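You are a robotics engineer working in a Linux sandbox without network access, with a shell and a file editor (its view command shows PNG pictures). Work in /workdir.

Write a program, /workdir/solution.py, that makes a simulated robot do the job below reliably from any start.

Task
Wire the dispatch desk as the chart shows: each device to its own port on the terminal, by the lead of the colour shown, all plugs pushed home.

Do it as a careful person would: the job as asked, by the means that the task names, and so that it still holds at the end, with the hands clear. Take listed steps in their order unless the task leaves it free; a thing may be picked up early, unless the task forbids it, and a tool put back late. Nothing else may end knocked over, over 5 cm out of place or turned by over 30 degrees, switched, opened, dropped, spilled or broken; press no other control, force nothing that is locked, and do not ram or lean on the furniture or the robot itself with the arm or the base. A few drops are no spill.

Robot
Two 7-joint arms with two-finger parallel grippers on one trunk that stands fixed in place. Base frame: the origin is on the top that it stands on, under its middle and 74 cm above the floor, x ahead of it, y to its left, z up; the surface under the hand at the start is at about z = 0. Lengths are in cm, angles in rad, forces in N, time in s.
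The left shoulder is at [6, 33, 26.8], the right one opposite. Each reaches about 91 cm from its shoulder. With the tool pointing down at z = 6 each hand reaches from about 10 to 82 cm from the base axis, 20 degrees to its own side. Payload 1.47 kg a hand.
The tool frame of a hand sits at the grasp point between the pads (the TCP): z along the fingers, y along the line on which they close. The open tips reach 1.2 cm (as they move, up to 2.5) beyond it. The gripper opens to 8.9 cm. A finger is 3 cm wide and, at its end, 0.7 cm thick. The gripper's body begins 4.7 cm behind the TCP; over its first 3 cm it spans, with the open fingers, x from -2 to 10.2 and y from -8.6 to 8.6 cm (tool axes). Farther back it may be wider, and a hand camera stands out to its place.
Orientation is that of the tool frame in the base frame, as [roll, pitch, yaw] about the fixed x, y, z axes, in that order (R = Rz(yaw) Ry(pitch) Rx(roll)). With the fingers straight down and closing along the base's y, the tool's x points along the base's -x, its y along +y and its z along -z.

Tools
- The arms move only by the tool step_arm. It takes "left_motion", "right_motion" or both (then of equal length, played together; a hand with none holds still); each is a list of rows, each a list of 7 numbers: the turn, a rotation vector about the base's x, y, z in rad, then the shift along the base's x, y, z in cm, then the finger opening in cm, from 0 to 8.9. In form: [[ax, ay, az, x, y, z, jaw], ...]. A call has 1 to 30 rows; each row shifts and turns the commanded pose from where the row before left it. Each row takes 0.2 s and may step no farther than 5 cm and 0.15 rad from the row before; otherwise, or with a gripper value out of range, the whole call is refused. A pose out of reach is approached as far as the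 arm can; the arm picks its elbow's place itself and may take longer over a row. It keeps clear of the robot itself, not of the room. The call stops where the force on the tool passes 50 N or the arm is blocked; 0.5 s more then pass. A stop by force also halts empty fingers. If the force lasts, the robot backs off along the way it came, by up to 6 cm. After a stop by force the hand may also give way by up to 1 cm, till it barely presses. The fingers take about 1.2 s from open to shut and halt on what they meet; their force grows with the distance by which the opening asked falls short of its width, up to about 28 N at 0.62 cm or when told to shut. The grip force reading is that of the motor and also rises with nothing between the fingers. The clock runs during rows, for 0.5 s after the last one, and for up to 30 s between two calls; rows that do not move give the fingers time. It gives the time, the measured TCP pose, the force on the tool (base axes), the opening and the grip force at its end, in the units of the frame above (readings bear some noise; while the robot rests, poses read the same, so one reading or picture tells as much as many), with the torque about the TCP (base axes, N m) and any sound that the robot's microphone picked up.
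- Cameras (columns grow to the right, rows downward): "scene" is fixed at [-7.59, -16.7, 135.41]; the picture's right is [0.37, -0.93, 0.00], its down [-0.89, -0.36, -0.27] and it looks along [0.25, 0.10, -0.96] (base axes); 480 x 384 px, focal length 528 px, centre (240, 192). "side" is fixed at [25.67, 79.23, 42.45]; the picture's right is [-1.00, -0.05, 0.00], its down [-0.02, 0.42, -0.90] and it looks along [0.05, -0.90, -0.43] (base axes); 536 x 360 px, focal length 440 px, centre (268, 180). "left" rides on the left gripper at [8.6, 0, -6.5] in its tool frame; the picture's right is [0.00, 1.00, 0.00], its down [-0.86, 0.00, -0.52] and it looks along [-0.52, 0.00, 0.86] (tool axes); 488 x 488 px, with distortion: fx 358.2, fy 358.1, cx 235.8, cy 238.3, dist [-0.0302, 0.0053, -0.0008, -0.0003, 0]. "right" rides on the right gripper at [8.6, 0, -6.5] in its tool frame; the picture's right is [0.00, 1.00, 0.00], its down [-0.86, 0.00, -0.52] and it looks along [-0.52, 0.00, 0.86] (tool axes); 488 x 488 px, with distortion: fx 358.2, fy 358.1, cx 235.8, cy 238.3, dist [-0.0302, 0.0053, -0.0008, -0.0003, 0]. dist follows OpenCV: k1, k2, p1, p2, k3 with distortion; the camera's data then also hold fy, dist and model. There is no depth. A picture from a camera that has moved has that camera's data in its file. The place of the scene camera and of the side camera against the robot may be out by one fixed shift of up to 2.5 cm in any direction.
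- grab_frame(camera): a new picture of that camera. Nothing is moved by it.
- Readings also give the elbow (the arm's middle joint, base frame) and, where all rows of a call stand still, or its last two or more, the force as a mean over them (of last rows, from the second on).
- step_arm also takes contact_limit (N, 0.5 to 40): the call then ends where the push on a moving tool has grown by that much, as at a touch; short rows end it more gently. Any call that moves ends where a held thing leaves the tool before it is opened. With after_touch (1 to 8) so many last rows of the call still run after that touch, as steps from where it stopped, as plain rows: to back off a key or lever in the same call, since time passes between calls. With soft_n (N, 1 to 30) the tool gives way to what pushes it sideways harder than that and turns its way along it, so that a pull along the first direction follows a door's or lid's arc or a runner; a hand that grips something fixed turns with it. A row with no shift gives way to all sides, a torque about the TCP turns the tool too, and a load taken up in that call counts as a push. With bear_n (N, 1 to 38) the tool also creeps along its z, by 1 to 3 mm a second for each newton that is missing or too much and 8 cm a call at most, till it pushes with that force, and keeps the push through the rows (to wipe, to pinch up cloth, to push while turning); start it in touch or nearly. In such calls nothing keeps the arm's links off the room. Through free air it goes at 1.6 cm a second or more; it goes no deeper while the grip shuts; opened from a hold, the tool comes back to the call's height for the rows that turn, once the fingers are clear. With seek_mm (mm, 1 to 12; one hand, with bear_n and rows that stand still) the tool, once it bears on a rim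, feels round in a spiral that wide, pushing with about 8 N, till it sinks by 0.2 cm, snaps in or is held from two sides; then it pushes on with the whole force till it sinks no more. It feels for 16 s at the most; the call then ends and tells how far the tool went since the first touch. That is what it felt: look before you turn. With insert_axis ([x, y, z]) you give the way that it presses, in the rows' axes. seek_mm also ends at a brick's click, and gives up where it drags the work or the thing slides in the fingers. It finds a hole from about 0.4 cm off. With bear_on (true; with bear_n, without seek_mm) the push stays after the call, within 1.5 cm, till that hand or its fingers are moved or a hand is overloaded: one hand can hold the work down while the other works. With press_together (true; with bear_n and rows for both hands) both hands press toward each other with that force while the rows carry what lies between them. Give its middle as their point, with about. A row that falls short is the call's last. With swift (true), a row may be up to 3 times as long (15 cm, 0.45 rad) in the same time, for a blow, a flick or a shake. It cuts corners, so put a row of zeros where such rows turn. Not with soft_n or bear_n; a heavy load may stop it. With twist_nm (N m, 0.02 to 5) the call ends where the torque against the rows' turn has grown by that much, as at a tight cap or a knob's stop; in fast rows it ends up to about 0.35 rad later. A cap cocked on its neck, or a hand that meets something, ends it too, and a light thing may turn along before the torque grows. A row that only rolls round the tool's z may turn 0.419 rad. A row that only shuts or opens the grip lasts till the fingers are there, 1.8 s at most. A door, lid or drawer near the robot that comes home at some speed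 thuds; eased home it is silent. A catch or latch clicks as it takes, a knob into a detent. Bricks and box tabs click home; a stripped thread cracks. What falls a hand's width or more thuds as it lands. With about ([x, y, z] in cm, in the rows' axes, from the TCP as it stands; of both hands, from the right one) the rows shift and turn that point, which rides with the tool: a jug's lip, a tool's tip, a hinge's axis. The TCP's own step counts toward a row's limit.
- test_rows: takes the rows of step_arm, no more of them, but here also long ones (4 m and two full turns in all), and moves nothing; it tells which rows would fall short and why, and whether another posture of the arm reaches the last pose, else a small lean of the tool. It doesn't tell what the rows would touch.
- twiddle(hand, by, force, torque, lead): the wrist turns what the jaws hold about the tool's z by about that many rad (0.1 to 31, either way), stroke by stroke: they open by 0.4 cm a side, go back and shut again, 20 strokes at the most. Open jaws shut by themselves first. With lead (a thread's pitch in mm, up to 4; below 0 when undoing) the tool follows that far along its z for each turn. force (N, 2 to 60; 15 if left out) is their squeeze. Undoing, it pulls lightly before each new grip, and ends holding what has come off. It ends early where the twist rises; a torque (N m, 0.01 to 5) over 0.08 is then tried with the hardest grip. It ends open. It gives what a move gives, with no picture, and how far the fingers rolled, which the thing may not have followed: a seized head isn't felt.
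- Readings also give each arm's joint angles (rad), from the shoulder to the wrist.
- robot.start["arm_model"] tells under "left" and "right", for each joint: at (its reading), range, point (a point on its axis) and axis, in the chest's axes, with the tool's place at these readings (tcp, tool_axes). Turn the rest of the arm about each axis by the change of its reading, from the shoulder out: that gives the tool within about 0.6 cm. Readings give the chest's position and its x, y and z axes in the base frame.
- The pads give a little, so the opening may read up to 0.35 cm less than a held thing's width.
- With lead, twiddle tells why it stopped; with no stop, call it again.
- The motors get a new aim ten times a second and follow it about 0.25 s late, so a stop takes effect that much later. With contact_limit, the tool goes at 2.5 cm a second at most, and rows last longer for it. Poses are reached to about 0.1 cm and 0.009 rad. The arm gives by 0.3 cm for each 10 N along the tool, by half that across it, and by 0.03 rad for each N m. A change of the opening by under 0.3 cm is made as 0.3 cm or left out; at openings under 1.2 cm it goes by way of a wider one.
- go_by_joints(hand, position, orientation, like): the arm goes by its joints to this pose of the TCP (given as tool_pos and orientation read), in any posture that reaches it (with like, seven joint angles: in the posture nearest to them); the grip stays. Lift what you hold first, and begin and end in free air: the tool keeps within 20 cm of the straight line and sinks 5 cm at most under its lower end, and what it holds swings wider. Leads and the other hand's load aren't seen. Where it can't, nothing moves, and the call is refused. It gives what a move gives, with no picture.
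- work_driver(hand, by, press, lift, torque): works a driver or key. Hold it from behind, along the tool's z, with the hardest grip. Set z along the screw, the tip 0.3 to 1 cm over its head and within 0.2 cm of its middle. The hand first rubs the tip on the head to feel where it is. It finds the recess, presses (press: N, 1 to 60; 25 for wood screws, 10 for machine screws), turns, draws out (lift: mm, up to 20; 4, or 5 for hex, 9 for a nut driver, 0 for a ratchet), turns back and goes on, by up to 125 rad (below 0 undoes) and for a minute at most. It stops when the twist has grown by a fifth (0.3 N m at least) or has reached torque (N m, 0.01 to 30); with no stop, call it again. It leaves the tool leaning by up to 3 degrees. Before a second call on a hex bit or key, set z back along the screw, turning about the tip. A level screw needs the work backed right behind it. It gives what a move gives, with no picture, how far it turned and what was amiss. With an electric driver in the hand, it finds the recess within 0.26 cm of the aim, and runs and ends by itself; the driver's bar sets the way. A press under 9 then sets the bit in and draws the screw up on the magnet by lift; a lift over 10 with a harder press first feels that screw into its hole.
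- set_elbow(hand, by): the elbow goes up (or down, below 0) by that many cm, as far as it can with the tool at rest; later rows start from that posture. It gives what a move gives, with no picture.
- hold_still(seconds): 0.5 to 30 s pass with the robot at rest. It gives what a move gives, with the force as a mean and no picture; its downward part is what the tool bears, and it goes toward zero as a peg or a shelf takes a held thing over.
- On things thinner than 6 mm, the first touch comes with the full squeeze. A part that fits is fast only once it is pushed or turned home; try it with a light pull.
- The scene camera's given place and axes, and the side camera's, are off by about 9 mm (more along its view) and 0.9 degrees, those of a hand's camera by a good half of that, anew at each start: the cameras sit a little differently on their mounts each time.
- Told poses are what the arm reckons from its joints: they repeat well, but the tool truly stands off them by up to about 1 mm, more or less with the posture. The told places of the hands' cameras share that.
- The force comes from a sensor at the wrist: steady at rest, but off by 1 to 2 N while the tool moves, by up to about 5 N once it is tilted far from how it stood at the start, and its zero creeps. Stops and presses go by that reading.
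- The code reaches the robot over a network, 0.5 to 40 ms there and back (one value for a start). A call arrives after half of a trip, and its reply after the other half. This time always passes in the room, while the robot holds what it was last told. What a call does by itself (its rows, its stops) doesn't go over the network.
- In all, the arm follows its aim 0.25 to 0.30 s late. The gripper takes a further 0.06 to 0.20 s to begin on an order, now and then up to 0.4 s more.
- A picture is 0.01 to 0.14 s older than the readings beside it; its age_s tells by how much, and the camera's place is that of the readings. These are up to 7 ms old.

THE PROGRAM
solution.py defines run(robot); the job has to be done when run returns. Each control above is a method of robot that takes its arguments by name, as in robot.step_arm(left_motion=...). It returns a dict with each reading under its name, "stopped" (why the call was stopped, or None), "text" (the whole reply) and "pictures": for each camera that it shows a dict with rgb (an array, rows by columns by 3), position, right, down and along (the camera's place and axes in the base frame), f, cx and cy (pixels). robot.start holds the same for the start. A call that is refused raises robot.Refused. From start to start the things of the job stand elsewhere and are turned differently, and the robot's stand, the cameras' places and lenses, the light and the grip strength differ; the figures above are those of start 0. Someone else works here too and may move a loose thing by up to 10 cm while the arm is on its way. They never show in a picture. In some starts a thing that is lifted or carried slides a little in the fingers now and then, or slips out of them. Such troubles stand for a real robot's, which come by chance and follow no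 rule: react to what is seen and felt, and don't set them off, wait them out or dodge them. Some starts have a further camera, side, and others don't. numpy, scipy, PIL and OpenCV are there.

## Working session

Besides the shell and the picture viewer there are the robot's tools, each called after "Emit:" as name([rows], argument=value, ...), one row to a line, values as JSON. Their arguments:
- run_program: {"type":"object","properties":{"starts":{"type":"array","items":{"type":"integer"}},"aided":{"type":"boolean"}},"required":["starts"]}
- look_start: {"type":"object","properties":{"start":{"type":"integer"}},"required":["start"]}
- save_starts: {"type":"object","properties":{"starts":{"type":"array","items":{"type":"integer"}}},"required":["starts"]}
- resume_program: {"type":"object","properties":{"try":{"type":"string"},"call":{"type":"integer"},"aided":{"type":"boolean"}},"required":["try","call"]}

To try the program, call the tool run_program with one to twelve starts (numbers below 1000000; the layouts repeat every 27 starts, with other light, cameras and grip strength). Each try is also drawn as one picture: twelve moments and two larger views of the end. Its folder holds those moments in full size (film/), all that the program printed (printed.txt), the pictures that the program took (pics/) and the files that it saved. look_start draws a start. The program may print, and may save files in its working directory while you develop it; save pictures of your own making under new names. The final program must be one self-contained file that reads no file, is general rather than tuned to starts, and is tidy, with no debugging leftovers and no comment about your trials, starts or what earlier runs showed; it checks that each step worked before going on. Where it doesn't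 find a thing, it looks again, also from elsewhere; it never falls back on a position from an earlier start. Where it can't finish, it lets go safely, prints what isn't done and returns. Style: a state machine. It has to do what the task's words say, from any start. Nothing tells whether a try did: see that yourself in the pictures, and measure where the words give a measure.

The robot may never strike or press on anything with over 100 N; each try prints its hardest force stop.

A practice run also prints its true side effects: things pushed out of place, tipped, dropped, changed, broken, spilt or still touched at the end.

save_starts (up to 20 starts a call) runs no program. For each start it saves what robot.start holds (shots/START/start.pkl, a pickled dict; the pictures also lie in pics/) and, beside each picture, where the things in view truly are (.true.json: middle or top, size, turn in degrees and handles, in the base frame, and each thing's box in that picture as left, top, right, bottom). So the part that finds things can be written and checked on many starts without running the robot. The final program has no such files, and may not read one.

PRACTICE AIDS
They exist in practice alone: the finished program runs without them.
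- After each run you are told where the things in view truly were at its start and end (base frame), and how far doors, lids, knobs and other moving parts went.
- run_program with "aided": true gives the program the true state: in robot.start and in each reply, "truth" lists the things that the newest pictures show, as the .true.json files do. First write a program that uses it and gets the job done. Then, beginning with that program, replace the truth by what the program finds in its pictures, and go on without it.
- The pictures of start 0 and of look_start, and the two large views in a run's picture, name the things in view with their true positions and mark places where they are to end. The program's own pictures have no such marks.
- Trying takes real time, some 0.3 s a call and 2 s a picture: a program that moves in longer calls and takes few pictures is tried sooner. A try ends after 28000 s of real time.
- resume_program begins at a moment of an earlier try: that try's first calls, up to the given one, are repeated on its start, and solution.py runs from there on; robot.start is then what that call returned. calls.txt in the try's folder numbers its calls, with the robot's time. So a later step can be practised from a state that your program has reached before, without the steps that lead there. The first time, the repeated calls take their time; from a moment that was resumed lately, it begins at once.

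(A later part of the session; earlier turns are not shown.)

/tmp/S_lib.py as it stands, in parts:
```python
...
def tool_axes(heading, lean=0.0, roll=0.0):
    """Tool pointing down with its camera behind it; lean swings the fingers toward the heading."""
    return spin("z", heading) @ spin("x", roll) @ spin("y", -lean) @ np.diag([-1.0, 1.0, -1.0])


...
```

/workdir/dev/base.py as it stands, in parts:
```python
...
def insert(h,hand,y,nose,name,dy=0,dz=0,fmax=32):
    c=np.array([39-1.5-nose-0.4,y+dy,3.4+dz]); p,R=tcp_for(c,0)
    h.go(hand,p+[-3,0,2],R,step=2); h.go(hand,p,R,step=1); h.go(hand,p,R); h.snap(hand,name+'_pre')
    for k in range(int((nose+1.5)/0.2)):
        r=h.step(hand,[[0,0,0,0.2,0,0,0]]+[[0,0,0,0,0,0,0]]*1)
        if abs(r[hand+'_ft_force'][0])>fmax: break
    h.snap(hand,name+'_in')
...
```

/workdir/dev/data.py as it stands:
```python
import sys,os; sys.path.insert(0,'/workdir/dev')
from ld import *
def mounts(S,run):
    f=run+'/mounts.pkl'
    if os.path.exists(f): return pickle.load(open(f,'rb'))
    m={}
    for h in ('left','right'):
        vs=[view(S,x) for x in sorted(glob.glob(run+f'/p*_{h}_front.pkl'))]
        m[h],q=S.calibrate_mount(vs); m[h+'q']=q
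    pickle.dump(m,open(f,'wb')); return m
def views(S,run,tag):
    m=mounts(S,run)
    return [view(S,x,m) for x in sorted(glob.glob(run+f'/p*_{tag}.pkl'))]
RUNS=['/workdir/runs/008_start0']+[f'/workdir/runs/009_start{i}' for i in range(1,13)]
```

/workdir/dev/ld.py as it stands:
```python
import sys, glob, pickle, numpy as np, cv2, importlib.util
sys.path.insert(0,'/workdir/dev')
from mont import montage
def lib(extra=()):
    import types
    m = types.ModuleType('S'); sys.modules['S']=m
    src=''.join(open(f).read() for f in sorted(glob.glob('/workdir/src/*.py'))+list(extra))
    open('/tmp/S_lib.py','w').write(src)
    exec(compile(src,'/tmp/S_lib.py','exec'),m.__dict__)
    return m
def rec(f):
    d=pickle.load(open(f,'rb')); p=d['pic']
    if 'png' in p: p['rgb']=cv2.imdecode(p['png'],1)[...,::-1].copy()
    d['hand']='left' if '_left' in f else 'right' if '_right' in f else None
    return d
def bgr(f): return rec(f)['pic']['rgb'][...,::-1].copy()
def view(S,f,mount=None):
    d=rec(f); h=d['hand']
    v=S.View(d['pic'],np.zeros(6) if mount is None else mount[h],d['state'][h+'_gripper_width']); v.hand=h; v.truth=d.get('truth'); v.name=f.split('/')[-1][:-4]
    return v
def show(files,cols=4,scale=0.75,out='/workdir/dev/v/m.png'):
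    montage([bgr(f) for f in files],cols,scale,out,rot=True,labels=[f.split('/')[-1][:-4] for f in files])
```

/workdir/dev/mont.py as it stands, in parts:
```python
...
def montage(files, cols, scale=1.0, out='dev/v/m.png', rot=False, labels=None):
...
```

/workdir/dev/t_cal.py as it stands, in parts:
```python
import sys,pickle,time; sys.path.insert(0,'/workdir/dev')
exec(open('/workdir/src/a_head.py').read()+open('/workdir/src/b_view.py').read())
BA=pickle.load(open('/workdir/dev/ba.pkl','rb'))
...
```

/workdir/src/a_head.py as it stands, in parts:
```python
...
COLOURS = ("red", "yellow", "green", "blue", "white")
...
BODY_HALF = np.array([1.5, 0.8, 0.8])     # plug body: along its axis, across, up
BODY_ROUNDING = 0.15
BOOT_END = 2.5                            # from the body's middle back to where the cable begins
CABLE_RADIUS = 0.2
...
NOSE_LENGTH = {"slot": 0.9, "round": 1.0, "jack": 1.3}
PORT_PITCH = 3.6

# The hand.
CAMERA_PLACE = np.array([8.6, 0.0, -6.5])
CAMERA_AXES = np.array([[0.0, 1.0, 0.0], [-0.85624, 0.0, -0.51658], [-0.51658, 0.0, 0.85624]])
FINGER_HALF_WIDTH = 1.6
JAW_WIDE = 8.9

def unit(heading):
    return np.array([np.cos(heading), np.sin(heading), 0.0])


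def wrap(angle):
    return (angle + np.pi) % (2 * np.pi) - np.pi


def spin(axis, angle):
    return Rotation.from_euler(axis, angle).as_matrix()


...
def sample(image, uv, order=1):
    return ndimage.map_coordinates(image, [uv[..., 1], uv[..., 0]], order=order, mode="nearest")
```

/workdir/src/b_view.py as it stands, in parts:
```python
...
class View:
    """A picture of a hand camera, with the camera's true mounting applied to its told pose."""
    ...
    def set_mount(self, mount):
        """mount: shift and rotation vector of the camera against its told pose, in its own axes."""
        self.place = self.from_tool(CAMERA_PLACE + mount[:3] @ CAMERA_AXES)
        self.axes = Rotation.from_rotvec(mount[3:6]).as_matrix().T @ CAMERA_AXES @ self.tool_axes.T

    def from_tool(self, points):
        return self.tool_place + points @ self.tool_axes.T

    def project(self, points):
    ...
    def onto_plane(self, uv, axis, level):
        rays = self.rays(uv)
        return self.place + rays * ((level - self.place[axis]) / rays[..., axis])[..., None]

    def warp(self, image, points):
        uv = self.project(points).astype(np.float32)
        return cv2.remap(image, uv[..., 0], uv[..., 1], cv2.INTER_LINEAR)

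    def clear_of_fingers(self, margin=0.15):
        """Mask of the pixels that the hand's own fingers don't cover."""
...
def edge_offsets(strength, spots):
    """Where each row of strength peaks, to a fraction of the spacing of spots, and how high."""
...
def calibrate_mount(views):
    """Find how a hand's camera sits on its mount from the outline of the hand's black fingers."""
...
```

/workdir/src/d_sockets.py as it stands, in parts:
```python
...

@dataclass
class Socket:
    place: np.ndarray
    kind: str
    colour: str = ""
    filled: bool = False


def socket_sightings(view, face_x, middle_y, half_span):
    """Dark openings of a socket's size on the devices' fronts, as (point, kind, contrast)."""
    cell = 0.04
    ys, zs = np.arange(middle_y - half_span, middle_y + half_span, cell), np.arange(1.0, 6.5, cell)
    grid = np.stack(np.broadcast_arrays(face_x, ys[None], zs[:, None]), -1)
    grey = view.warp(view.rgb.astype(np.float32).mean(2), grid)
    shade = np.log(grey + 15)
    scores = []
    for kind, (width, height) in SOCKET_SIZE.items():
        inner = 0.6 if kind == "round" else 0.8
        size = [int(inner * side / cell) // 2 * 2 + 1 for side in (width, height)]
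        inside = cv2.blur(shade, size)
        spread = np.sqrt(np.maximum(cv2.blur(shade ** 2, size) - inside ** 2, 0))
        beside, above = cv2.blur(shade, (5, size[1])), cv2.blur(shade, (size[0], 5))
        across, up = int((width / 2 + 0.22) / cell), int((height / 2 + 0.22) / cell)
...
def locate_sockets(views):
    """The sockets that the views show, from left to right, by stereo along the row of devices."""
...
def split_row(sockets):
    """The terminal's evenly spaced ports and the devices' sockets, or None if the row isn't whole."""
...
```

View /workdir/dev/v/m.png

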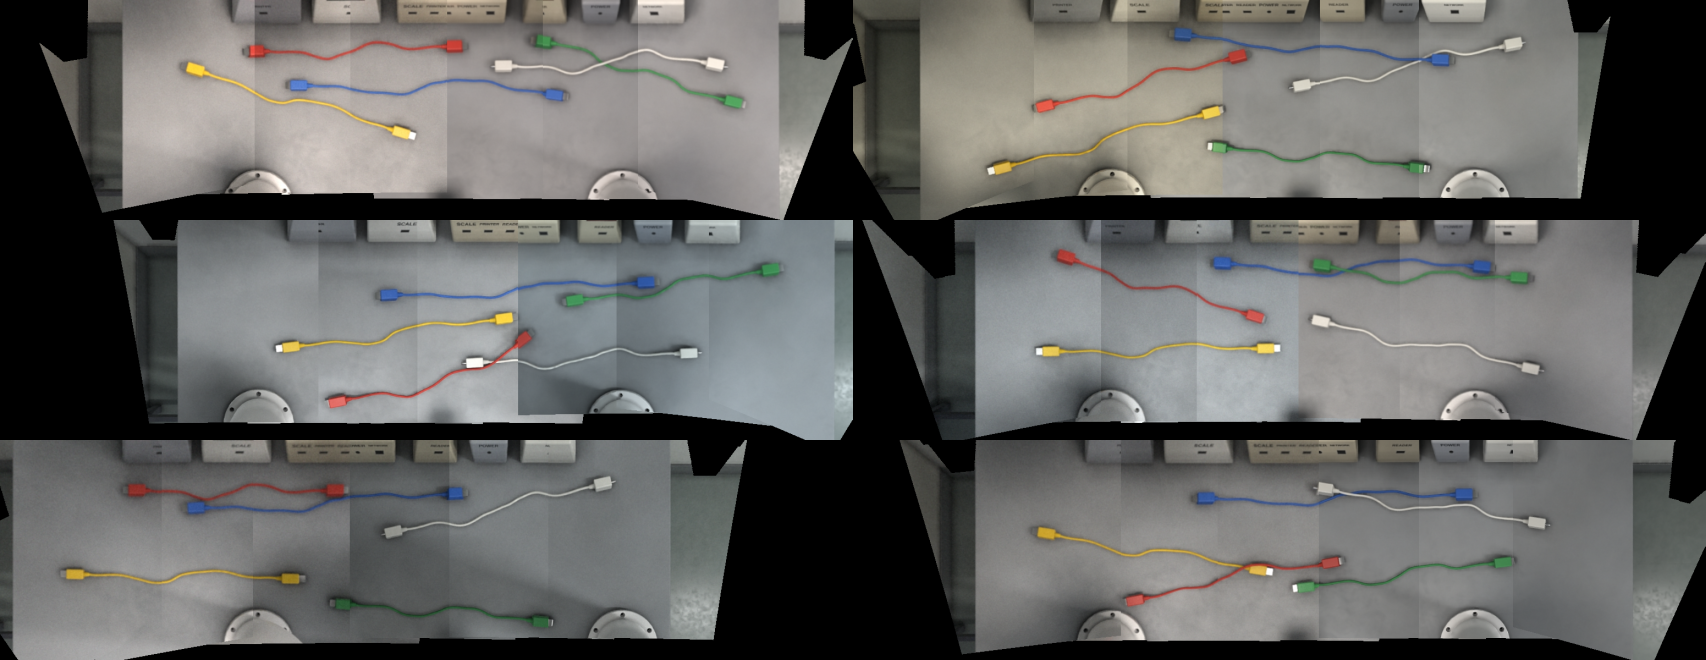

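```bash
cd /workdir && cat > src/e_leads.py <<'EOF'


# ------------------------------------------------------------------------------ colours, chart

HUES = {"red": (2, 20), "yellow": (47, 20), "green": (135, 38), "blue": (220, 30)}
TINTS = {"red": (1, -0.6, -0.4), "yellow": (0.4, 0.6, -1), "green": (-0.6, 1, -0.4),
         "blue": (-0.8, -0.2, 1), "white": (0.2, 0.3, 0.5)}


def balanced(view):
    """The picture with the colour cast of its mostly grey background taken out."""
    rgb = view.rgb.astype(np.float32)
    lit = rgb[::4, ::4][rgb[::4, ::4].min(2) > 55] if rgb.min(2).max() > 55 else rgb.reshape(-1, 3) + 1
    cast = np.median(lit / lit.mean(1, keepdims=True), 0)
    return rgb / cast


def colour_maps(view):
    """For each colour of lead, how much each pixel looks like it, from 0 to 1."""
    rgb = cv2.GaussianBlur(balanced(view), (0, 0), 0.6)
    hue = cv2.cvtColor(rgb, cv2.COLOR_RGB2HSV)[..., 0]
    saturation = (rgb.max(2) - rgb.min(2)) / (rgb.max(2) + 25)
    vivid = np.clip((saturation - 0.16) / 0.2, 0, 1)
    maps = {colour: vivid * (np.abs((hue - middle + 180) % 360 - 180) < width)
            for colour, (middle, width) in HUES.items()}
    pale = rgb.min(2)
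    desk = cv2.medianBlur(np.clip(rgb.mean(2), 0, 255).astype(np.uint8), 61).astype(np.float32)
    maps["white"] = np.clip((pale / (desk + 1) - 1.06) / 0.16, 0, 1) * (1 - vivid)
    return maps


def read_chart(view, face_x):
    """The chart's coloured lines, in the order of their devices and in the order of their ports."""
    rows, cols = np.mgrid[:view.rgb.shape[0], :view.rgb.shape[1]]
    spots = view.onto_plane(np.stack([cols, rows], -1), 0, face_x + 22)
    maps = colour_maps(view)
    rgb = balanced(view)
    paper = cv2.blur(rgb.mean(2), (31, 31)) > 0.6 * np.percentile(rgb.mean(2), 90)
    on_chart = view.clear_of_fingers().astype(bool) & paper & (spots[..., 2] > 3)
    tops, feet = {}, {}
    for colour in HUES:
        labels, count = ndimage.label((maps[colour] > 0.6) & on_chart)
        sizes = np.bincount(labels.ravel(), minlength=count + 1)
        sizes[0] = 0
        line = spots[sizes[labels] >= max(40, 0.15 * sizes.max())]
        if len(line) == 0 or np.ptp(line[:, 2]) < 4:
            return None
        tops[colour] = np.median(line[line[:, 2] > line[:, 2].max() - 0.8], 0)
        feet[colour] = np.median(line[line[:, 2] < line[:, 2].min() + 0.8], 0)
    for ends in (tops, feet):
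        if np.ptp([end[2] for end in ends.values()]) > 2.0:
            return None
    return [sorted(HUES, key=lambda colour: -ends[colour][1]) for ends in (tops, feet)]


def assign_colours(ports, devices, chart):
    """Give each socket its lead's colour; the round ones take the chart's one white line."""
    for sockets, order in zip((devices, ports), chart):
        others = [socket for socket in sockets if socket.kind != "round"]
        if len(others) != len(order):
            return False
        for socket in sockets:
            socket.colour = "white"
        for socket, colour in zip(others, order):
            socket.colour = colour
    kinds = {port.colour: port.kind for port in ports}
    return all(device.kind == kinds[device.colour] for device in devices)


# -------------------------------------------------------------------------------------- plugs

@dataclass
class Plug:
    """The body of a plug; the columns of axes point along its nose, to its left and up."""
    centre: np.ndarray
    axes: np.ndarray
    quality: float = 0.0
    socket: Socket = None

    @property
    def heading(self):
        return np.arctan2(self.axes[1, 0], self.axes[0, 0])

    def changed(self, change):
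        """The plug shifted and turned by a change given in its own axes."""
        return Plug(self.centre + self.axes @ change[:3],
                    self.axes @ Rotation.from_rotvec(change[3:]).as_matrix())


def seated_plug(socket):
    return Plug(socket.place - [BODY_HALF[0], 0, 0], np.eye(3), socket=socket)


def body_outline(plug, view):
    """Points on the outline of a plug's body in its own axes, and their normals in the picture."""
    eye = (view.place - plug.centre) @ plug.axes
    inner = BODY_HALF - BODY_ROUNDING
    points, normals = [], []
    for along in range(3):
        first, second = (along + 1) % 3, (along + 2) % 3
        for signs in ((1, 1), (1, -1), (-1, 1), (-1, -1)):
            corner, out = np.zeros(3), np.zeros(3)
            corner[[first, second]] = signs * inner[[first, second]]
            facing = signs * (eye - corner)[[first, second]]
            if facing[0] * facing[1] >= 0:
                continue
            out[[first, second]] = signs * np.abs(facing[::-1]) / np.linalg.norm(facing)
            shares = np.linspace(-0.9, 0.9, int(10 * inner[along]) + 2)
            line = corner + BODY_ROUNDING * out + np.outer(shares * inner[along], np.eye(3)[along])
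            if along == 1 and corner[0] < 0:
                line = line[np.abs(line[:, 1]) > 0.33]
            uv = view.project(plug.centre + line @ plug.axes.T)
            run = (uv[-1] - uv[0]) / max(np.linalg.norm(uv[-1] - uv[0]), 1e-6)
            normal = np.array([-run[1], run[0]])
            normal *= np.sign(normal @ (uv[0] - view.project(plug.centre)))
            points.append(line)
            normals.append(np.tile(normal, (len(line), 1)))
    return np.vstack(points), np.vstack(normals)


def fit_plug(views, colour, guess, spread):
    """Fit a plug's body to its outline in the views.

    spread says how far the guess may be out: along, across, up, roll, pitch, yaw.
    """
    spread = np.array(spread, float)
    tints = [cv2.GaussianBlur(balanced(view) @ np.float32(TINTS[colour]), (0, 0), 0.7) for view in views]
    masks = [view.clear_of_fingers(-0.03) for view in views]
    scales = [view.focal[0] / np.linalg.norm(view.place - guess.centre) for view in views]
    trials = np.random.default_rng(0).uniform(-2, 2, (2500, 6)) * spread
    turns = Rotation.from_rotvec(trials[:, 3:]).as_matrix()
    score = np.zeros(len(trials))
    for view, tint, scale in zip(views, tints, scales):
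        points, normals = (part[::2] for part in body_outline(guess, view))
        uv = view.project(guess.centre + (trials[:, None, :3] + points @ turns.transpose(0, 2, 1)) @ guess.axes.T)
        drop = sample(tint, uv - 0.22 * scale * normals, 0) - sample(tint, uv + 0.22 * scale * normals, 0)
        score += np.tanh(drop / 50).mean(1)
    change = trials[np.argmax(score / len(views) - 0.01 * np.sum((trials / spread) ** 2, 1))]
    for reach in (0.35, 0.25, 0.15):
        plug, seen = guess.changed(change), []
        for view, tint, mask, scale in zip(views, tints, masks, scales):
            points, normals = body_outline(plug, view)
            uv = view.project(plug.centre + points @ plug.axes.T)
            spots = np.arange(-1, 1.01, 0.5 / max(reach * scale, 2)) * max(reach * scale, 2)
            profile = sample(tint, uv[:, None] + spots[:, None] * normals[:, None])
            offsets, peaks = edge_offsets(-np.gradient(profile, axis=1), spots)
            shown = sample(mask, uv, 0) > 0
            seen.append((points, uv + offsets[:, None] * normals, normals, shown, shown & (peaks > 1.2)))

        def misfit(params):
            body = guess.changed(params)
            gaps = np.concatenate([np.sum((view.project(body.centre + points @ body.axes.T) - found) * normals, 1)[good]
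                                   / max(0.2 * reach * scale, 0.6)
                                   for view, scale, (points, found, normals, _, good) in zip(views, scales, seen)])
            return np.r_[np.sign(gaps) * np.sqrt(np.log1p(gaps ** 2)), params / spread]

        fit = least_squares(misfit, change, x_scale=spread, max_nfev=20)
        change = fit.x
    plug = guess.changed(change)
    plug.quality = np.sum(np.abs(fit.fun[:-6]) < 1.0) / max(sum(entry[3].sum() for entry in seen), 20)
    return plug


# -------------------------------------------------------------------------------------- leads

@dataclass
class Lead:
    """A lead as seen: its two plugs, its cable from the first to the second, and what lies on it."""
    colour: str
    plugs: list
    path: np.ndarray
    under: set = field(default_factory=set)


class DeskMap:
    """The desk top from above, pieced together from views, as one map for each colour."""

    CELL = 0.1

    def __init__(self, views, row):
        self.views = views
        self.origin = np.array([-8.0, row.middle - 75.0])
        self.grid = np.stack(np.meshgrid(np.arange(580), np.arange(1500), indexing="ij"), -1) * self.CELL + self.origin
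        self.maps = [colour_maps(view) for view in views]
        self.masks = [self.desk_mask(view, row) for view in views]
        self.cables, self.source = self.layer(0.3)
        self.bodies, _ = self.layer(1.3)

    @staticmethod
    def desk_mask(view, row):
        """Where the view shows the desk rather than the fingers, the devices or the robot's feet."""
        mask = view.clear_of_fingers()
        ring = np.array([unit(angle) for angle in np.linspace(0, 2 * np.pi, 16)])
        solids = [np.stack(np.meshgrid([row.face_x - 0.15, row.face_x + 25], row.span, [0, 12]), -1).reshape(-1, 3)]
        for foot, radius in FEET:
            solids.append(np.vstack([np.r_[foot, z] + (radius + 0.5) * ring for z in (0, 4)]))
        for corners in solids:
            corners = corners[(corners - view.place) @ view.axes[2] > 5]
            if len(corners) > 2:
                local = (corners - view.place) @ view.axes.T
                uv = local[:, :2] / local[:, 2:] * view.focal * 0.99 + view.centre
                cv2.fillConvexPoly(mask, cv2.convexHull(uv.astype(np.int32)), 0)
        return mask

    def layer(self, height):
        """The colour maps on a level plane, each spot taken from the view nearest to it."""
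        layers = {colour: np.zeros(self.grid.shape[:2], np.float32) for colour in COLOURS}
        source, nearest = np.full(self.grid.shape[:2], -1), np.full(self.grid.shape[:2], np.inf)
        for index, (view, maps, mask) in enumerate(zip(self.views, self.maps, self.masks)):
            strip = np.s_[:, slice(*np.searchsorted(self.grid[0, :, 1], view.place[1] + np.array([-32, 32])))]
            points = np.concatenate([self.grid[strip], np.full(self.grid[strip].shape[:2] + (1,), height)], 2)
            if points.size == 0:
                continue
            uv = view.project(points).astype(np.float32)
            distance = np.linalg.norm(points - view.place, axis=2)
            better = (cv2.remap(mask, uv, None, cv2.INTER_NEAREST) > 0) & (distance < nearest[strip])
            nearest[strip][better], source[strip][better] = distance[better], index
            for colour in COLOURS:
                layers[colour][strip][better] = cv2.remap(maps[colour], uv, None, cv2.INTER_LINEAR)[better]
        return layers, source

    def at(self, layer, points, order=1):
        return sample(layer, ((points[..., :2] - self.origin) / self.CELL)[..., ::-1], order)

    def loose_plugs(self, colour, seated):
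        """Blobs of a plug's size and colour, the best first, fitted but not yet pointed."""
        layer = self.bodies[colour]
        blur = cv2.GaussianBlur(layer, (0, 0), 0.7 / self.CELL)
        body = np.stack(np.meshgrid(np.linspace(-1.4, 1.4, 15), np.linspace(-0.7, 0.7, 8)), -1).reshape(-1, 2)
        shifts = np.stack(np.meshgrid(*[np.linspace(-0.8, 0.8, 9)] * 2), -1).reshape(-1, 2)
        headings = np.radians(np.arange(0, 180, 10))
        turned = np.array([body @ spin("z", heading)[:2, :2].T for heading in headings])
        beside = np.array([(body[:15] * [1, 0] + [0, side]) @ spin("z", heading)[:2, :2].T
                           for heading in headings for side in (1.5, -1.5)]).reshape(len(headings), -1, 2)
        blobs = []
        for spot in self.grid[(blur > 0.36) & (blur == cv2.dilate(blur, np.ones((25, 25))))]:
            centres = (spot + shifts)[:, None, None]
            score = self.at(layer, centres + turned).mean(2) - 0.5 * self.at(layer, centres + beside).mean(2)
            shift, turn = np.unravel_index(score.argmax(), score.shape)
            centre = np.r_[spot + shifts[shift], BODY_HALF[2]]
            if score.max() > 0.45 and all(np.linalg.norm((centre - plug.centre)[:2]) > 3.5 for plug in seated):
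                blobs.append((score.max(), Plug(centre, spin("z", headings[turn]))))
        plugs = []
        for score, guess in sorted(blobs, key=lambda blob: -blob[0])[:4]:
            plug = fit_plug(self.views_of(guess.centre), colour, guess, (0.2, 0.2, 0.12, 0.02, 0.06, 0.08))
            plug.quality = (plug.quality + score) / 2
            if plug.quality > 0.45 and all(np.linalg.norm(plug.centre - other.centre) > 1.4 for other in plugs):
                plugs.append(plug)
        return sorted(plugs, key=lambda plug: -plug.quality)

    def views_of(self, point):
        """The two nearest views that show a point."""
        def rank(view):
            return np.linalg.norm(view.place - point) + 100 * (sample(view.clear_of_fingers(0.4), view.project(point[None]), 0)[0] == 0)
        return sorted(self.views, key=rank)[:2]

    def trace(self, colour, start, end):
        """The cable's way between two points, and the share of it that shows its colour."""
        own = cv2.resize(self.cables[colour], None, fx=0.5, fy=0.5, interpolation=cv2.INTER_AREA)
        hidden = np.max([*self.cables.values(), self.source < 0], 0)[::2, ::2]
        cost = 1 / (0.03 + 0.12 * hidden + own)
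        index = np.arange(cost.size).reshape(cost.shape)
        links = [(index[:-1], index[1:], 1.0), (index[:, :-1], index[:, 1:], 1.0),
                 (index[:-1, :-1], index[1:, 1:], 1.414), (index[:-1, 1:], index[1:, :-1], 1.414)]
        heads, tails = (np.concatenate([link[side].ravel() for link in links]) for side in (0, 1))
        lengths = np.concatenate([np.full(link[0].size, link[2]) for link in links])
        graph = sparse.csr_matrix((lengths * (cost.flat[heads] + cost.flat[tails]), (heads, tails)), (cost.size,) * 2)
        first, last = (np.ravel_multi_index(((point[:2] - self.origin) / (2 * self.CELL)).astype(int), cost.shape, "clip")
                       for point in (start, end))
        _, before = dijkstra(graph, False, last, return_predecessors=True)
        nodes = [first]
        while nodes[-1] != last:
            nodes.append(before[nodes[-1]])
        cells = np.array(np.unravel_index(nodes, cost.shape), float).T
        path = self.origin + (2 * ndimage.gaussian_filter1d(cells, 1.5, axis=0, mode="nearest") + 0.5) * self.CELL
        return resampled(path, 0.2), np.mean(own.flat[nodes] > 0.3)

    def find_lead(self, colour, sockets):
        """The lead of a colour with its plugs seated in the given sockets, or None if it isn't seen whole."""
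        seated = [seated_plug(socket) for socket in sockets]
        plugs = (seated + self.loose_plugs(colour, seated))[:2] if len(seated) < 2 else seated
        if len(plugs) < 2:
            return None
        ends = []
        for plug in plugs:
            view = self.views_of(plug.centre)[0]
            boot = plug.centre - BOOT_END * plug.axes[:, 0] * (plug.socket is not None)
            ends.append(view.onto_plane(view.project(boot), 2, 0.3))
        path, shown = self.trace(colour, *ends)
        if shown < 0.6 or len(path) < 60:
            return None
        run = 0.2 * np.arange(len(path))
        heights = np.full(len(path), CABLE_RADIUS)
        for plug, way, distance in zip(plugs, (path, path[::-1]), (run, run[::-1])):
            if plug.socket:
                heights = np.maximum(heights, plug.centre[2] * np.exp(-(distance / SAG_LENGTH) ** 2))
            elif (way[18] - plug.centre[:2]) @ plug.axes[:2, 0] > 0:
                plug.axes = plug.axes * [-1, -1, 1]
        under = {other for other in COLOURS if other != colour and np.any(
            (self.at(self.cables[colour], path) < 0.3) & (self.at(self.cables[other], path) > 0.6))}
        eyes = np.array([view.place for view in self.views])[self.at(self.source, path, 0)]
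        path = eyes[:, :2] + (path - eyes[:, :2]) * ((eyes[:, 2] - heights) / (eyes[:, 2] - 0.3))[:, None]
        return Lead(colour, plugs, np.c_[path, heights], under)


def resampled(path, spacing):
    run = np.r_[0, np.cumsum(np.linalg.norm(np.diff(path, axis=0), axis=1))]
    marks = np.linspace(0, run[-1], max(2, int(round(run[-1] / spacing)) + 1))
    return np.stack([np.interp(marks, run, column) for column in path.T], 1)
EOF
python3 - <<'EOF'
s=open('/workdir/src/a_head.py').read()
s=s.replace('''PORT_PITCH = 3.6
''','''PORT_PITCH = 3.6
SAG_LENGTH = 9.0                          # a cable that leaves a socket sinks to the desk over about this

# The robot's feet on the desk: middle and radius.
BASE = {"left": np.array([6.0, 33.0]), "right": np.array([6.0, -33.0])}
FEET = ((BASE["left"], 6.4), (BASE["right"], 6.4), (np.zeros(2), 4.0))
''')
open('/workdir/src/a_head.py','w').write(s)
s=open('/workdir/src/d_sockets.py').read()
s=s.replace('''def socket_sightings(''','''@dataclass
class Row:
    """The row of devices, known by its sockets from left to right."""
    sockets: list

    @property
    def face_x(self):
        return np.median([socket.place[0] for socket in self.sockets])

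    @property
    def span(self):
        return self.sockets[-1].place[1] - 6.0, self.sockets[0].place[1] + 7.0

    @property
    def middle(self):
        return np.mean(self.span)

    def of(self, colour):
        return [socket for socket in self.sockets if socket.colour == colour]


def socket_sightings(''',1)
open('/workdir/src/d_sockets.py','w').write(s)
EOF
cat >> dev/data.py <<'EOF'
import json
NOSE=dict(yellow=1.3,white=1.0,red=.9,green=.9,blue=.9)
def true_plugs(things,col):
    out=[]
    for t in things:
        if t['name']==col+' plug':
            h=np.radians(t['yaw']+90); out.append((np.array(t['centre'])+(1-NOSE[col])/2*np.array([np.cos(h),np.sin(h),0]),h,t))
    return out
COL=dict(red=(0,0,255),yellow=(0,220,255),green=(0,200,0),blue=(255,80,0),white=(255,255,255))
def draw_desk(S,vs,leads,y0,res=0.1):
    Y,X=np.meshgrid(np.arange(y0+62,y0-62,-res),np.arange(44,2,-res)); P=np.stack([X,Y,np.full_like(Y,.3)],-1)
    best=np.full(Y.shape,1e9); im=np.zeros(Y.shape+(3,),np.uint8)
    for v in vs:
        d=np.where(v.warp(v.clear_of_fingers(),P)>0,np.abs(Y-v.place[1]),1e9); k=d<best; best[k]=d[k]; im[k]=v.warp(v.rgb,P)[k]
    im=im[...,::-1].copy(); px=lambda p:(int((y0+62-p[1])/res),int((44-p[0])/res))
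    for l in leads:
        if l is None: continue
        for p in l.path[::6]: cv2.circle(im,px(p),1,(0,0,0),-1)
        for p in l.plugs: cv2.arrowedLine(im,px(p.centre),px(p.centre+4*p.axes[:,0]),(255,0,255),1,tipLength=.3)
    return im,px
EOF
cat > dev/t_leads.py <<'EOF'
import sys,time; sys.path.insert(0,'dev')
from data import *
S=lib(); np.set_printoptions(precision=2,suppress=True,linewidth=200)
ims=[]
for i,r in enumerate(RUNS):
    so=S.locate_sockets(views(S,r,'front')); row=S.Row(so)
    ch=S.read_chart(views(S,r,'chart')[-1],row.face_x); ok=ch and S.assign_colours(*S.split_row(so),ch)
    vs=views(S,r,'top'); t=time.time(); dm=S.DeskMap(vs,row); t1=time.time()-t
    leads=[dm.find_lead(c,[]) for c in S.COLOURS]; t=time.time()-t
    things=[x for v in vs for x in v.truth]; E=[]
    for c,l in zip(S.COLOURS,leads):
        if l is None: print('  MISSING',c); continue
        for p in l.plugs:
            tc,th,_=min(true_plugs(things,c),key=lambda a:np.linalg.norm(a[0]-p.centre))
            E.append(np.r_[p.centre-tc,np.degrees(S.wrap(p.heading-th)),p.quality])
    E=np.array(E)
    print(i,ok,''.join(s.colour[:1] for s in so),'%.1f/%.1fs'%(t1,t),'mean',E[:,:4].mean(0),'max',np.abs(E[:,:4]).max(0),'q',E[:,4].min().round(2),{l.colour:l.under for l in leads if l and l.under})
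    ims.append(draw_desk(S,vs,leads,row.middle)[0])
montage(ims[1:],3,0.45,'dev/v/m.png',labels=range(1,13))
EOF
python3 dev/t_leads.py
```

```text
0 True bggbrwyrwy 1.1/3.2s mean [-0.01 -0.05 -0.01  0.61] max [0.1  0.14 0.13 3.47] q 0.58 {'red': {'blue'}, 'white': {'blue'}}
1 True bggbrwyrwy 1.0/2.7s mean [-0.16  0.04  0.    0.6 ] max [0.27 0.07 0.09 3.56] q 0.84 {'green': {'white'}}
2 None  1.2/2.9s mean [ 0.02 -0.05 -0.01 -0.34] max [0.22 0.18 0.17 8.45] q 0.71 {'blue': {'red'}}
3 True bggbrwyrwy 0.9/2.7s mean [-0.02  0.08  0.04  0.39] max [0.06 0.16 0.19 2.16] q 0.8 {}
4 True bggbrwyrwy 0.9/2.6s mean [ 0.02 -0.04  0.03  0.08] max [0.09 0.17 0.2  1.53] q 0.78 {'white': {'blue'}}
5 True bggbrwyrwy 0.9/2.6s mean [0.01 0.01 0.05 0.2 ] max [0.09 0.1  0.15 3.76] q 0.63 {}
  MISSING green
6 None  0.9/2.3s mean [-0.22  0.04 -0.09 -0.07] max [0.37 0.27 0.26 1.86] q 0.84 {}
7 True bggbrwyrwy 0.9/2.5s mean [-0.06  0.    0.02  0.49] max [0.19 0.08 0.19 4.87] q 0.77 {'white': {'red'}}
8 True bggbrwyrwy 1.0/2.8s mean [-0.13  0.06  0.03  0.63] max [0.28 0.13 0.46 4.37] q 0.79 {'blue': {'green'}}
9 True bggbrwyrwy 0.9/2.5s mean [-0.03 -0.06 -0.02  0.05] max [0.12 0.17 0.2  4.2 ] q 0.79 {}
10 True bggbrwyrwy 0.9/2.5s mean [ 0.02  0.04 -0.    1.05] max [0.21 0.13 0.25 8.81] q 0.72 {}
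11 True bggbrwyrwy 1.0/2.4s mean [-0.05 -0.14  0.02 -0.49] max [0.16 0.21 0.29 1.61] q 0.7 {}
12 True bggbrwyrwy 0.9/2.5s mean [-0.08  0.02 -0.   -0.04] max [0.19 0.14 0.23 2.44] q 0.77 {'yellow': {'red'}, 'blue': {'white'}}
```

```bash
cd /workdir && python3 -c "
import sys,time; sys.path.insert(0,'dev')
from data import *
S=lib(); ims=[]
for i in (2,6,9):
    v=views(S,RUNS[i],'chart')[-1]; m=S.colour_maps(v); ims.append(v.rgb[::-1,::-1,::-1].copy())
    o=np.zeros_like(v.rgb)
    for c in S.HUES: o[m[c]>0.6]=COL[c]
    ims.append(o[::-1,::-1].copy())
montage(ims,6,0.6,'dev/v/m2.png')
a=cv2.imread('dev/v/m.png'); b=cv2.imread('dev/v/m2.png'); w=min(a.shape[1],b.shape[1]); cv2.imwrite('dev/v/m.png',np.vstack([a[:,:w],b[:,:w]]))
"
```

```text
(no output)
```

View /workdir/dev/v/m.png

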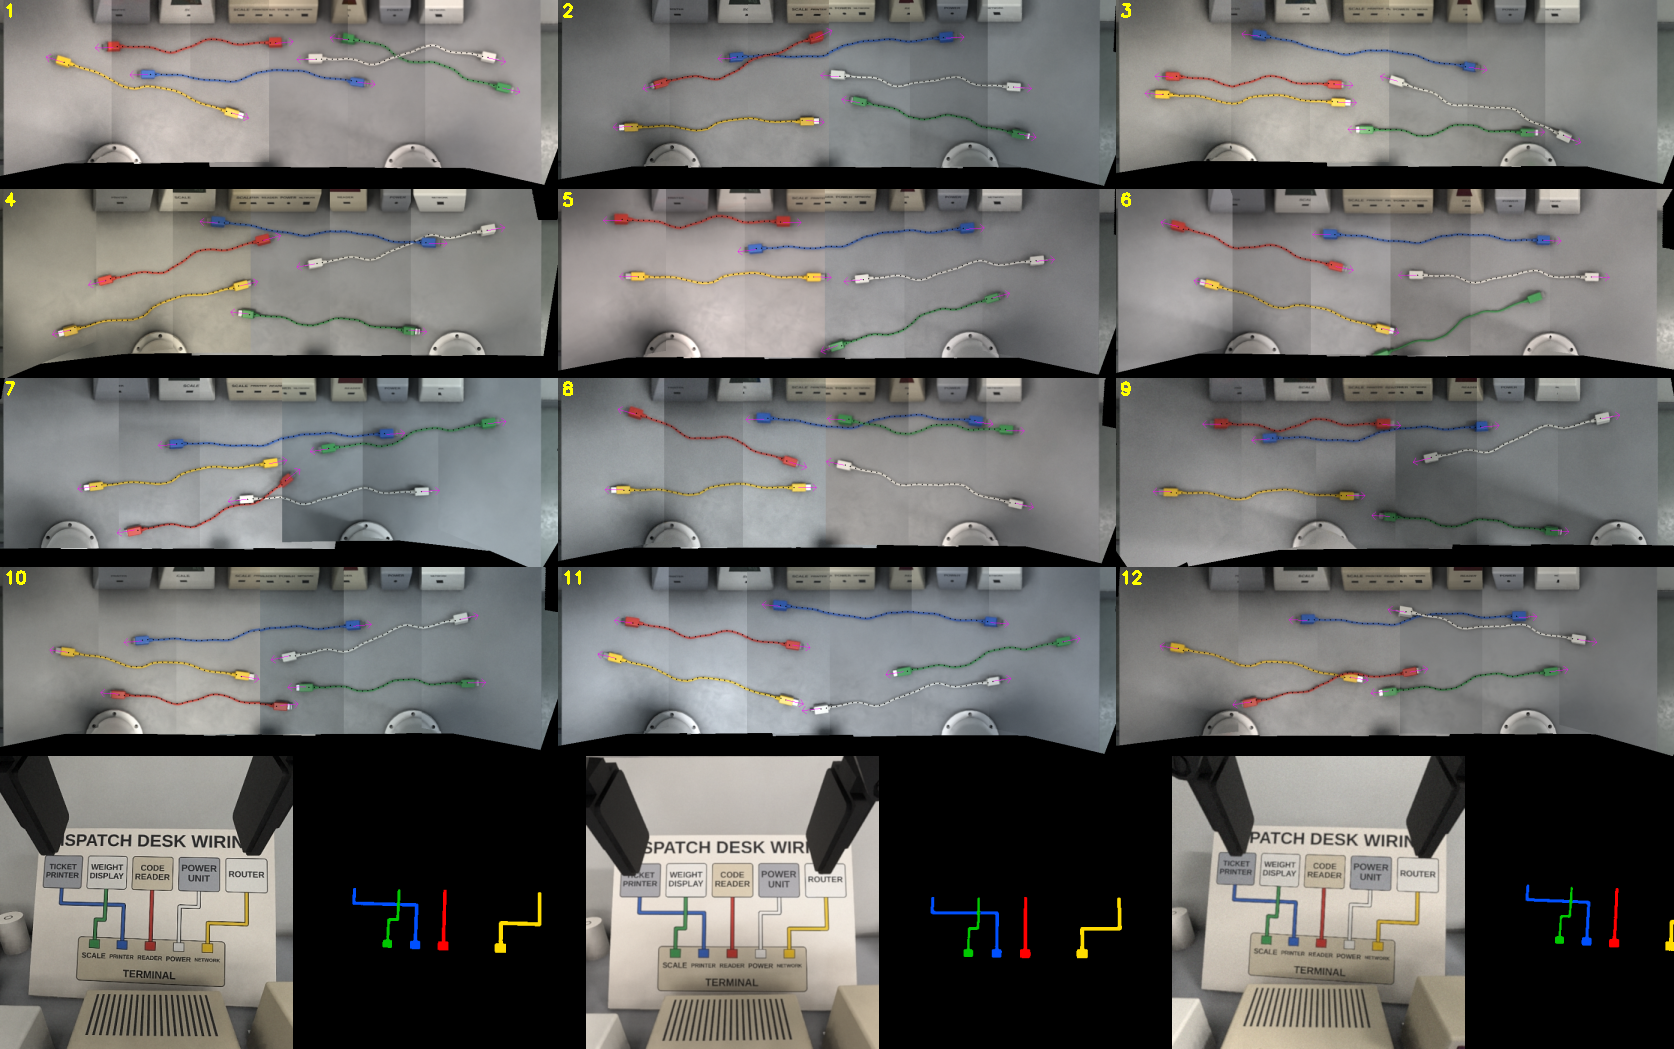

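```bash
cd /workdir && python3 - <<'EOF'
s=open('/workdir/src/e_leads.py').read()
s=s.replace('''    rgb = balanced(view)
    paper = cv2.blur(rgb.mean(2), (31, 31)) > 0.6 * np.percentile(rgb.mean(2), 90)
    on_chart = view.clear_of_fingers().astype(bool) & paper & (spots[..., 2] > 3)
''','''    on_chart = (view.clear_of_fingers(0.0) > 0) & (spots[..., 2] > 3)
''')
open('/workdir/src/e_leads.py','w').write(s)
EOF
cat > dev/t_hand.py <<'EOF'
import sys,time; sys.path.insert(0,'dev')
from data import *
S=lib(); np.set_printoptions(precision=2,suppress=True,linewidth=200)
print([S.read_chart(views(S,r,'chart')[-1],39) is not None for r in RUNS])
ims=[]
for r in sorted(glob.glob('runs/007_start*')):
    fs=sorted(glob.glob(r+'/a*.pkl'))
    if r.endswith('t0'): print([f.split('/')[-1] for f in fs])
    D=[rec(f) for f in fs]
    hand=min(S.HANDS,key=lambda h:np.linalg.norm(np.array(D[1]['state'][h+'_tool_pos'])-D[1]['pic']['position']))
    vs=[S.View(d['pic'],np.zeros(6),d['state'][hand+'_gripper_width']) for d in D]
    cal=[v for v in vs if v.opening>2.5] or vs
    st=int(r.split('start')[1])
    m,q=S.calibrate_mount(cal+vs[-2:])
    for v,d,f in zip(vs,D,fs):
        v.set_mount(m)
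        if not 1.4<v.opening<2: continue
        tip=v.from_tool(np.array([0,0,2.0]))
        c=min(((col,)+p for col in S.COLOURS for p in true_plugs(d['truth'],col)),key=lambda a:np.linalg.norm(a[1]-tip),default=None)
        if c is None or np.linalg.norm(c[1]-tip)>2: continue
        A=v.tool_axes@S.tool_axes(0,np.radians(12)).T
        g=S.Plug(v.from_tool(np.array([0,0,2.37]))+A@[0.42,0,0.8-0.1-1.6*np.sin(np.radians(12))],A)
        t=time.time(); p=S.fit_plug([v],c[0],g,(0.3,0.02,0.3,0.01,0.1,0.01))
        print(st,f.split('/')[-1],c[0],'fit-guess',(p.centre-g.centre)@A,'true-guess',(c[1]-g.centre)@A,'pitch %.1f'%np.degrees(np.arcsin(p.axes[2,0])),'tilt',c[3]['tilt'],'q %.2f'%p.quality,'%.2fs'%(time.time()-t))
        uv=v.project(p.centre+S.body_outline(p,v)[0]@p.axes.T); c0=v.project(g.centre).astype(int)-60
        im=cv2.resize(v.rgb[c0[1]:c0[1]+120,c0[0]:c0[0]+120,::-1],None,fx=3,fy=3,interpolation=cv2.INTER_CUBIC)
        for u in uv: cv2.circle(im,tuple(np.round((u-c0+.5)*3-.5).astype(int)),1,(255,0,255),-1)
    ims.append(im[::-1,::-1].copy())
montage(ims,6,0.75,'dev/v/m.png')
EOF
python3 dev/t_hand.py
```

```text
[True, True, True, True, True, True, True, True, True, True, True, True, True]
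['a0.pkl', 'a1.pkl', 'a2.pkl', 'a3.pkl', 'a4.pkl', 'a5.pkl', 'a6.pkl']
0 a0.pkl green fit-guess [-0.08  0.01  0.06] true-guess [ 0.15 -0.02 -0.09] pitch -2.8 tilt 91 q 1.00 0.04s
0 a1.pkl green fit-guess [ 0.11  0.01 -0.06] true-guess [ 0.13  0.06 -0.09] pitch -1.3 tilt 90 q 0.98 0.04s
0 a2.pkl green fit-guess [-0.07  0.01  0.06] true-guess [ 0.08  0.08 -0.06] pitch -3.3 tilt 90 q 0.93 0.04s
0 a3.pkl green fit-guess [-0.15  0.01  0.1 ] true-guess [ 0.06  0.09 -0.05] pitch -3.0 tilt 91 q 0.84 0.04s
0 a4.pkl green fit-guess [-0.05  0.    0.02] true-guess [ 0.03  0.09 -0.01] pitch -7.7 tilt 86 q 0.70 0.04s
0 a5.pkl green fit-guess [-0.09  0.01  0.05] true-guess [ 0.07 -0.03 -0.06] pitch -2.0 tilt 91 q 0.98 0.04s
108 a0.pkl green fit-guess [-0.05  0.    0.03] true-guess [ 0.11  0.06 -0.06] pitch -3.4 tilt 90 q 0.83 0.04s
108 a1.pkl green fit-guess [-0.11  0.    0.07] true-guess [ 0.03 -0.   -0.08] pitch -3.8 tilt 90 q 0.83 0.04s
108 a2.pkl green fit-guess [-0.07  0.    0.04] true-guess [ 0.04 -0.07 -0.09] pitch -3.8 tilt 90 q 0.91 0.04s
108 a3.pkl green fit-guess [-0.07 -0.    0.04] true-guess [ 0.08  0.02 -0.09] pitch -2.9 tilt 90 q 0.91 0.04s
108 a4.pkl green fit-guess [-0.17 -0.01  0.1 ] true-guess [ 0.12  0.04 -0.  ] pitch -11.0 tilt 83 q 0.63 0.04s
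108 a5.pkl green fit-guess [-0.1   0.    0.06] true-guess [-0.    0.06 -0.13] pitch -2.0 tilt 92 q 0.97 0.04s
135 a0.pkl green fit-guess [-0.25  0.01  0.04] true-guess [-0.05  0.02 -0.17] pitch -2.7 tilt 90 q 0.97 0.04s
135 a1.pkl green fit-guess [-0.22  0.01 -0.04] true-guess [-0.11  0.01 -0.17] pitch -0.3 tilt 92 q 0.90 0.04s
135 a2.pkl green fit-guess [-0.27 -0.   -0.01] true-guess [-0.12 -0.04 -0.17] pitch -0.8 tilt 92 q 0.79 0.04s
135 a3.pkl green fit-guess [-0.25 -0.   -0.14] true-guess [-0.17  0.01 -0.22] pitch 5.6 tilt 92 q 0.69 0.04s
135 a4.pkl green fit-guess [-0.26 -0.   -0.02] true-guess [-0.16 -0.05 -0.16] pitch -6.5 tilt 87 q 0.58 0.04s
135 a5.pkl green fit-guess [-0.22  0.   -0.04] true-guess [-0.16 -0.04 -0.15] pitch -0.5 tilt 92 q 0.97 0.04s
27 a0.pkl green fit-guess [-0.26 -0.    0.09] true-guess [-0.11  0.01 -0.13] pitch -3.7 tilt 91 q 0.94 0.04s
27 a1.pkl green fit-guess [-0.2   0.    0.04] true-guess [-0.09 -0.01 -0.14] pitch -3.2 tilt 90 q 0.84 0.04s
27 a2.pkl green fit-guess [-0.14 -0.    0.01] true-guess [-0.06 -0.05 -0.1 ] pitch -2.8 tilt 90 q 0.89 0.04s
27 a3.pkl green fit-guess [-0.15  0.    0.01] true-guess [-0.04 -0.   -0.09] pitch -3.0 tilt 90 q 0.95 0.04s
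27 a4.pkl green fit-guess [-0.21  0.    0.04] true-guess [-0.09 -0.05 -0.11] pitch -7.7 tilt 86 q 0.66 0.04s
27 a5.pkl green fit-guess [-0.23  0.    0.05] true-guess [-0.11 -0.01 -0.04] pitch -3.5 tilt 90 q 0.83 0.04s
54 a0.pkl green fit-guess [-0.13  0.01  0.04] true-guess [-0.04 -0.   -0.15] pitch -2.9 tilt 90 q 1.00 0.04s
54 a1.pkl green fit-guess [-0.05  0.01 -0.01] true-guess [-0.07 -0.04 -0.13] pitch -1.8 tilt 91 q 0.91 0.04s
54 a2.pkl green fit-guess [-0.21  0.    0.09] true-guess [-0.04 -0.08 -0.01] pitch -3.9 tilt 90 q 0.94 0.04s
54 a3.pkl green fit-guess [-0.23  0.    0.1 ] true-guess [-0.03 -0.03 -0.1 ] pitch -3.8 tilt 90 q 0.87 0.04s
54 a4.pkl green fit-guess [-0.24 -0.01  0.12] true-guess [-0.03 -0.04 -0.11] pitch -10.3 tilt 81 q 0.40 0.04s
54 a5.pkl green fit-guess [-0.17  0.01  0.03] true-guess [-0.04  0.01 -0.13] pitch -3.3 tilt 90 q 1.00 0.04s
81 a0.pkl green fit-guess [-0.14  0.01  0.05] true-guess [ 0.   -0.07 -0.16] pitch -3.5 tilt 90 q 0.89 0.04s
81 a1.pkl green fit-guess [-0.1   0.    0.02] true-guess [ 0.04 -0.06 -0.18] pitch -2.9 tilt 90 q 0.89 0.04s
81 a2.pkl green fit-guess [-0.07  0.   -0.  ] true-guess [ 0.06 -0.06 -0.12] pitch -2.8 tilt 90 q 0.83 0.04s
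81 a3.pkl green fit-guess [-0.09 -0.    0.01] true-guess [ 0.06 -0.04 -0.07] pitch -3.3 tilt 90 q 0.86 0.04s
81 a4.pkl green fit-guess [-0.11 -0.    0.02] true-guess [-0.    0.01 -0.09] pitch -11.7 tilt 82 q 0.42 0.04s
81 a5.pkl green fit-guess [-0.1   0.01  0.01] true-guess [ 0.04 -0.09 -0.16] pitch -2.0 tilt 91 q 1.00 0.04s
```

View /workdir/dev/v/m.png

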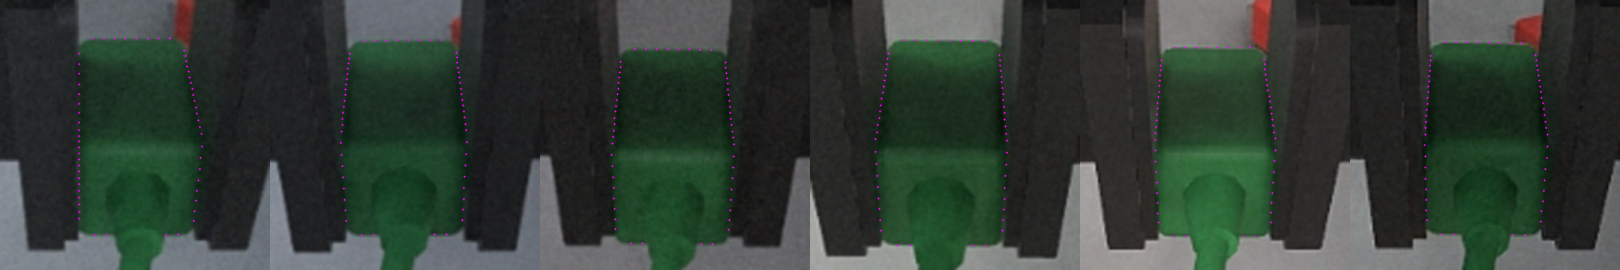

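```bash
cd /workdir && cat > dev/t_hand2.py <<'EOF'
import sys,time; sys.path.insert(0,'dev')
from data import *
S=lib(); np.set_printoptions(precision=2,suppress=True,linewidth=200)
cases=[]
for r in sorted(glob.glob('runs/007_start*'))+['runs/006_start0']:
    fs=sorted(glob.glob(r+'/a*.pkl')) if '007' in r else sorted(glob.glob(r+'/[yg][12]_*.pkl'))
    D=[rec(f) for f in fs]
    H=[min(S.HANDS,key=lambda h:np.linalg.norm(np.array(d['state'][h+'_tool_pos'])-d['pic']['position'])) for d in D]
    vs=[S.View(d['pic'],np.zeros(6),d['state'][h+'_gripper_width']) for d,h in zip(D,H)]
    st=int(r.split('start')[1])
    M={}
    for h in set(H):
        if st==0: M[h]=mounts(S,RUNS[0])[h]
        else: M[h]=S.calibrate_mount([v for v in vs if v.opening>2.5]+vs[-2:])[0]
    for v,d,f,h in zip(vs,D,fs,H):
        v.set_mount(M[h])
        if not 1.4<v.opening<2 or '_in' in f: continue
        tip=v.from_tool(np.array([0,0,2.0]))
        c=min(((col,)+p for col in S.COLOURS for p in true_plugs(d['truth'],col)),key=lambda a:np.linalg.norm(a[1]-tip),default=None)
        if c is None or np.linalg.norm(c[1]-tip)>2: continue
        A=v.tool_axes@S.tool_axes(0,np.radians(12)).T
        g=S.Plug(v.from_tool(np.array([0,0,2.37]))+A@[0.42,0,0.8-0.1-1.6*np.sin(np.radians(12))],A)
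        cases.append((v,c,g,A))
for half,rd in (((1.5,.8,.8),.15),((1.5,.825,.8),.15),((1.5,.85,.8),.15),((1.5,.825,.8),.1),((1.5,.825,.8),.2),((1.5,.85,.8),.1),((1.5,.835,.8),.12)):
    S.BODY_HALF=np.array(half); S.BODY_ROUNDING=rd; E=[]
    for v,c,g,A in cases:
        p=S.fit_plug([v],c[0],g,(0.3,0.02,0.3,0.01,0.1,0.02))
        E.append(np.r_[(p.centre-c[1])@A,np.degrees(np.arcsin(p.axes[2,0]))-(c[3]['tilt']-90),p.quality,c[0]=='yellow'])
    E=np.array(E); print(half,rd,'mean',E.mean(0)[:5],'std',E.std(0)[:4],'yellow',E[E[:,5]>0].mean(0)[:5])
EOF
python3 dev/t_hand2.py
```

```text
(1.5, 0.8, 0.8) 0.15 mean [-0.14  0.01  0.13 -3.08  0.87] std [0.06 0.04 0.05 1.21] yellow [-0.16 -0.02  0.08 -2.94  0.97]
(1.5, 0.825, 0.8) 0.15 mean [ 0.09  0.   -0.02 -1.03  0.87] std [0.07 0.05 0.06 1.23] yellow [ 0.08 -0.02 -0.06 -0.83  0.96]
(1.5, 0.85, 0.8) 0.15 mean [ 0.26  0.   -0.14  0.53  0.87] std [0.14 0.05 0.08 1.69] yellow [ 0.22 -0.02 -0.15  0.36  0.96]
(1.5, 0.825, 0.8) 0.1 mean [ 0.16  0.   -0.06 -1.73  0.88] std [0.08 0.05 0.06 1.23] yellow [ 0.15 -0.02 -0.1  -1.57  0.97]
(1.5, 0.825, 0.8) 0.2 mean [ 0.03  0.    0.01 -0.68  0.88] std [0.09 0.05 0.06 3.43] yellow [ 0.03 -0.02 -0.03 -0.11  0.96]
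(1.5, 0.85, 0.8) 0.1 mean [ 0.34  0.   -0.17 -0.05  0.87] std [0.13 0.05 0.08 1.49] yellow [ 0.29 -0.02 -0.18 -0.31  0.95]
(1.5, 0.835, 0.8) 0.12 mean [ 0.23 -0.   -0.1  -0.59  0.88] std [0.07 0.05 0.06 1.26] yellow [ 0.22 -0.03 -0.14 -0.44  0.98]
```

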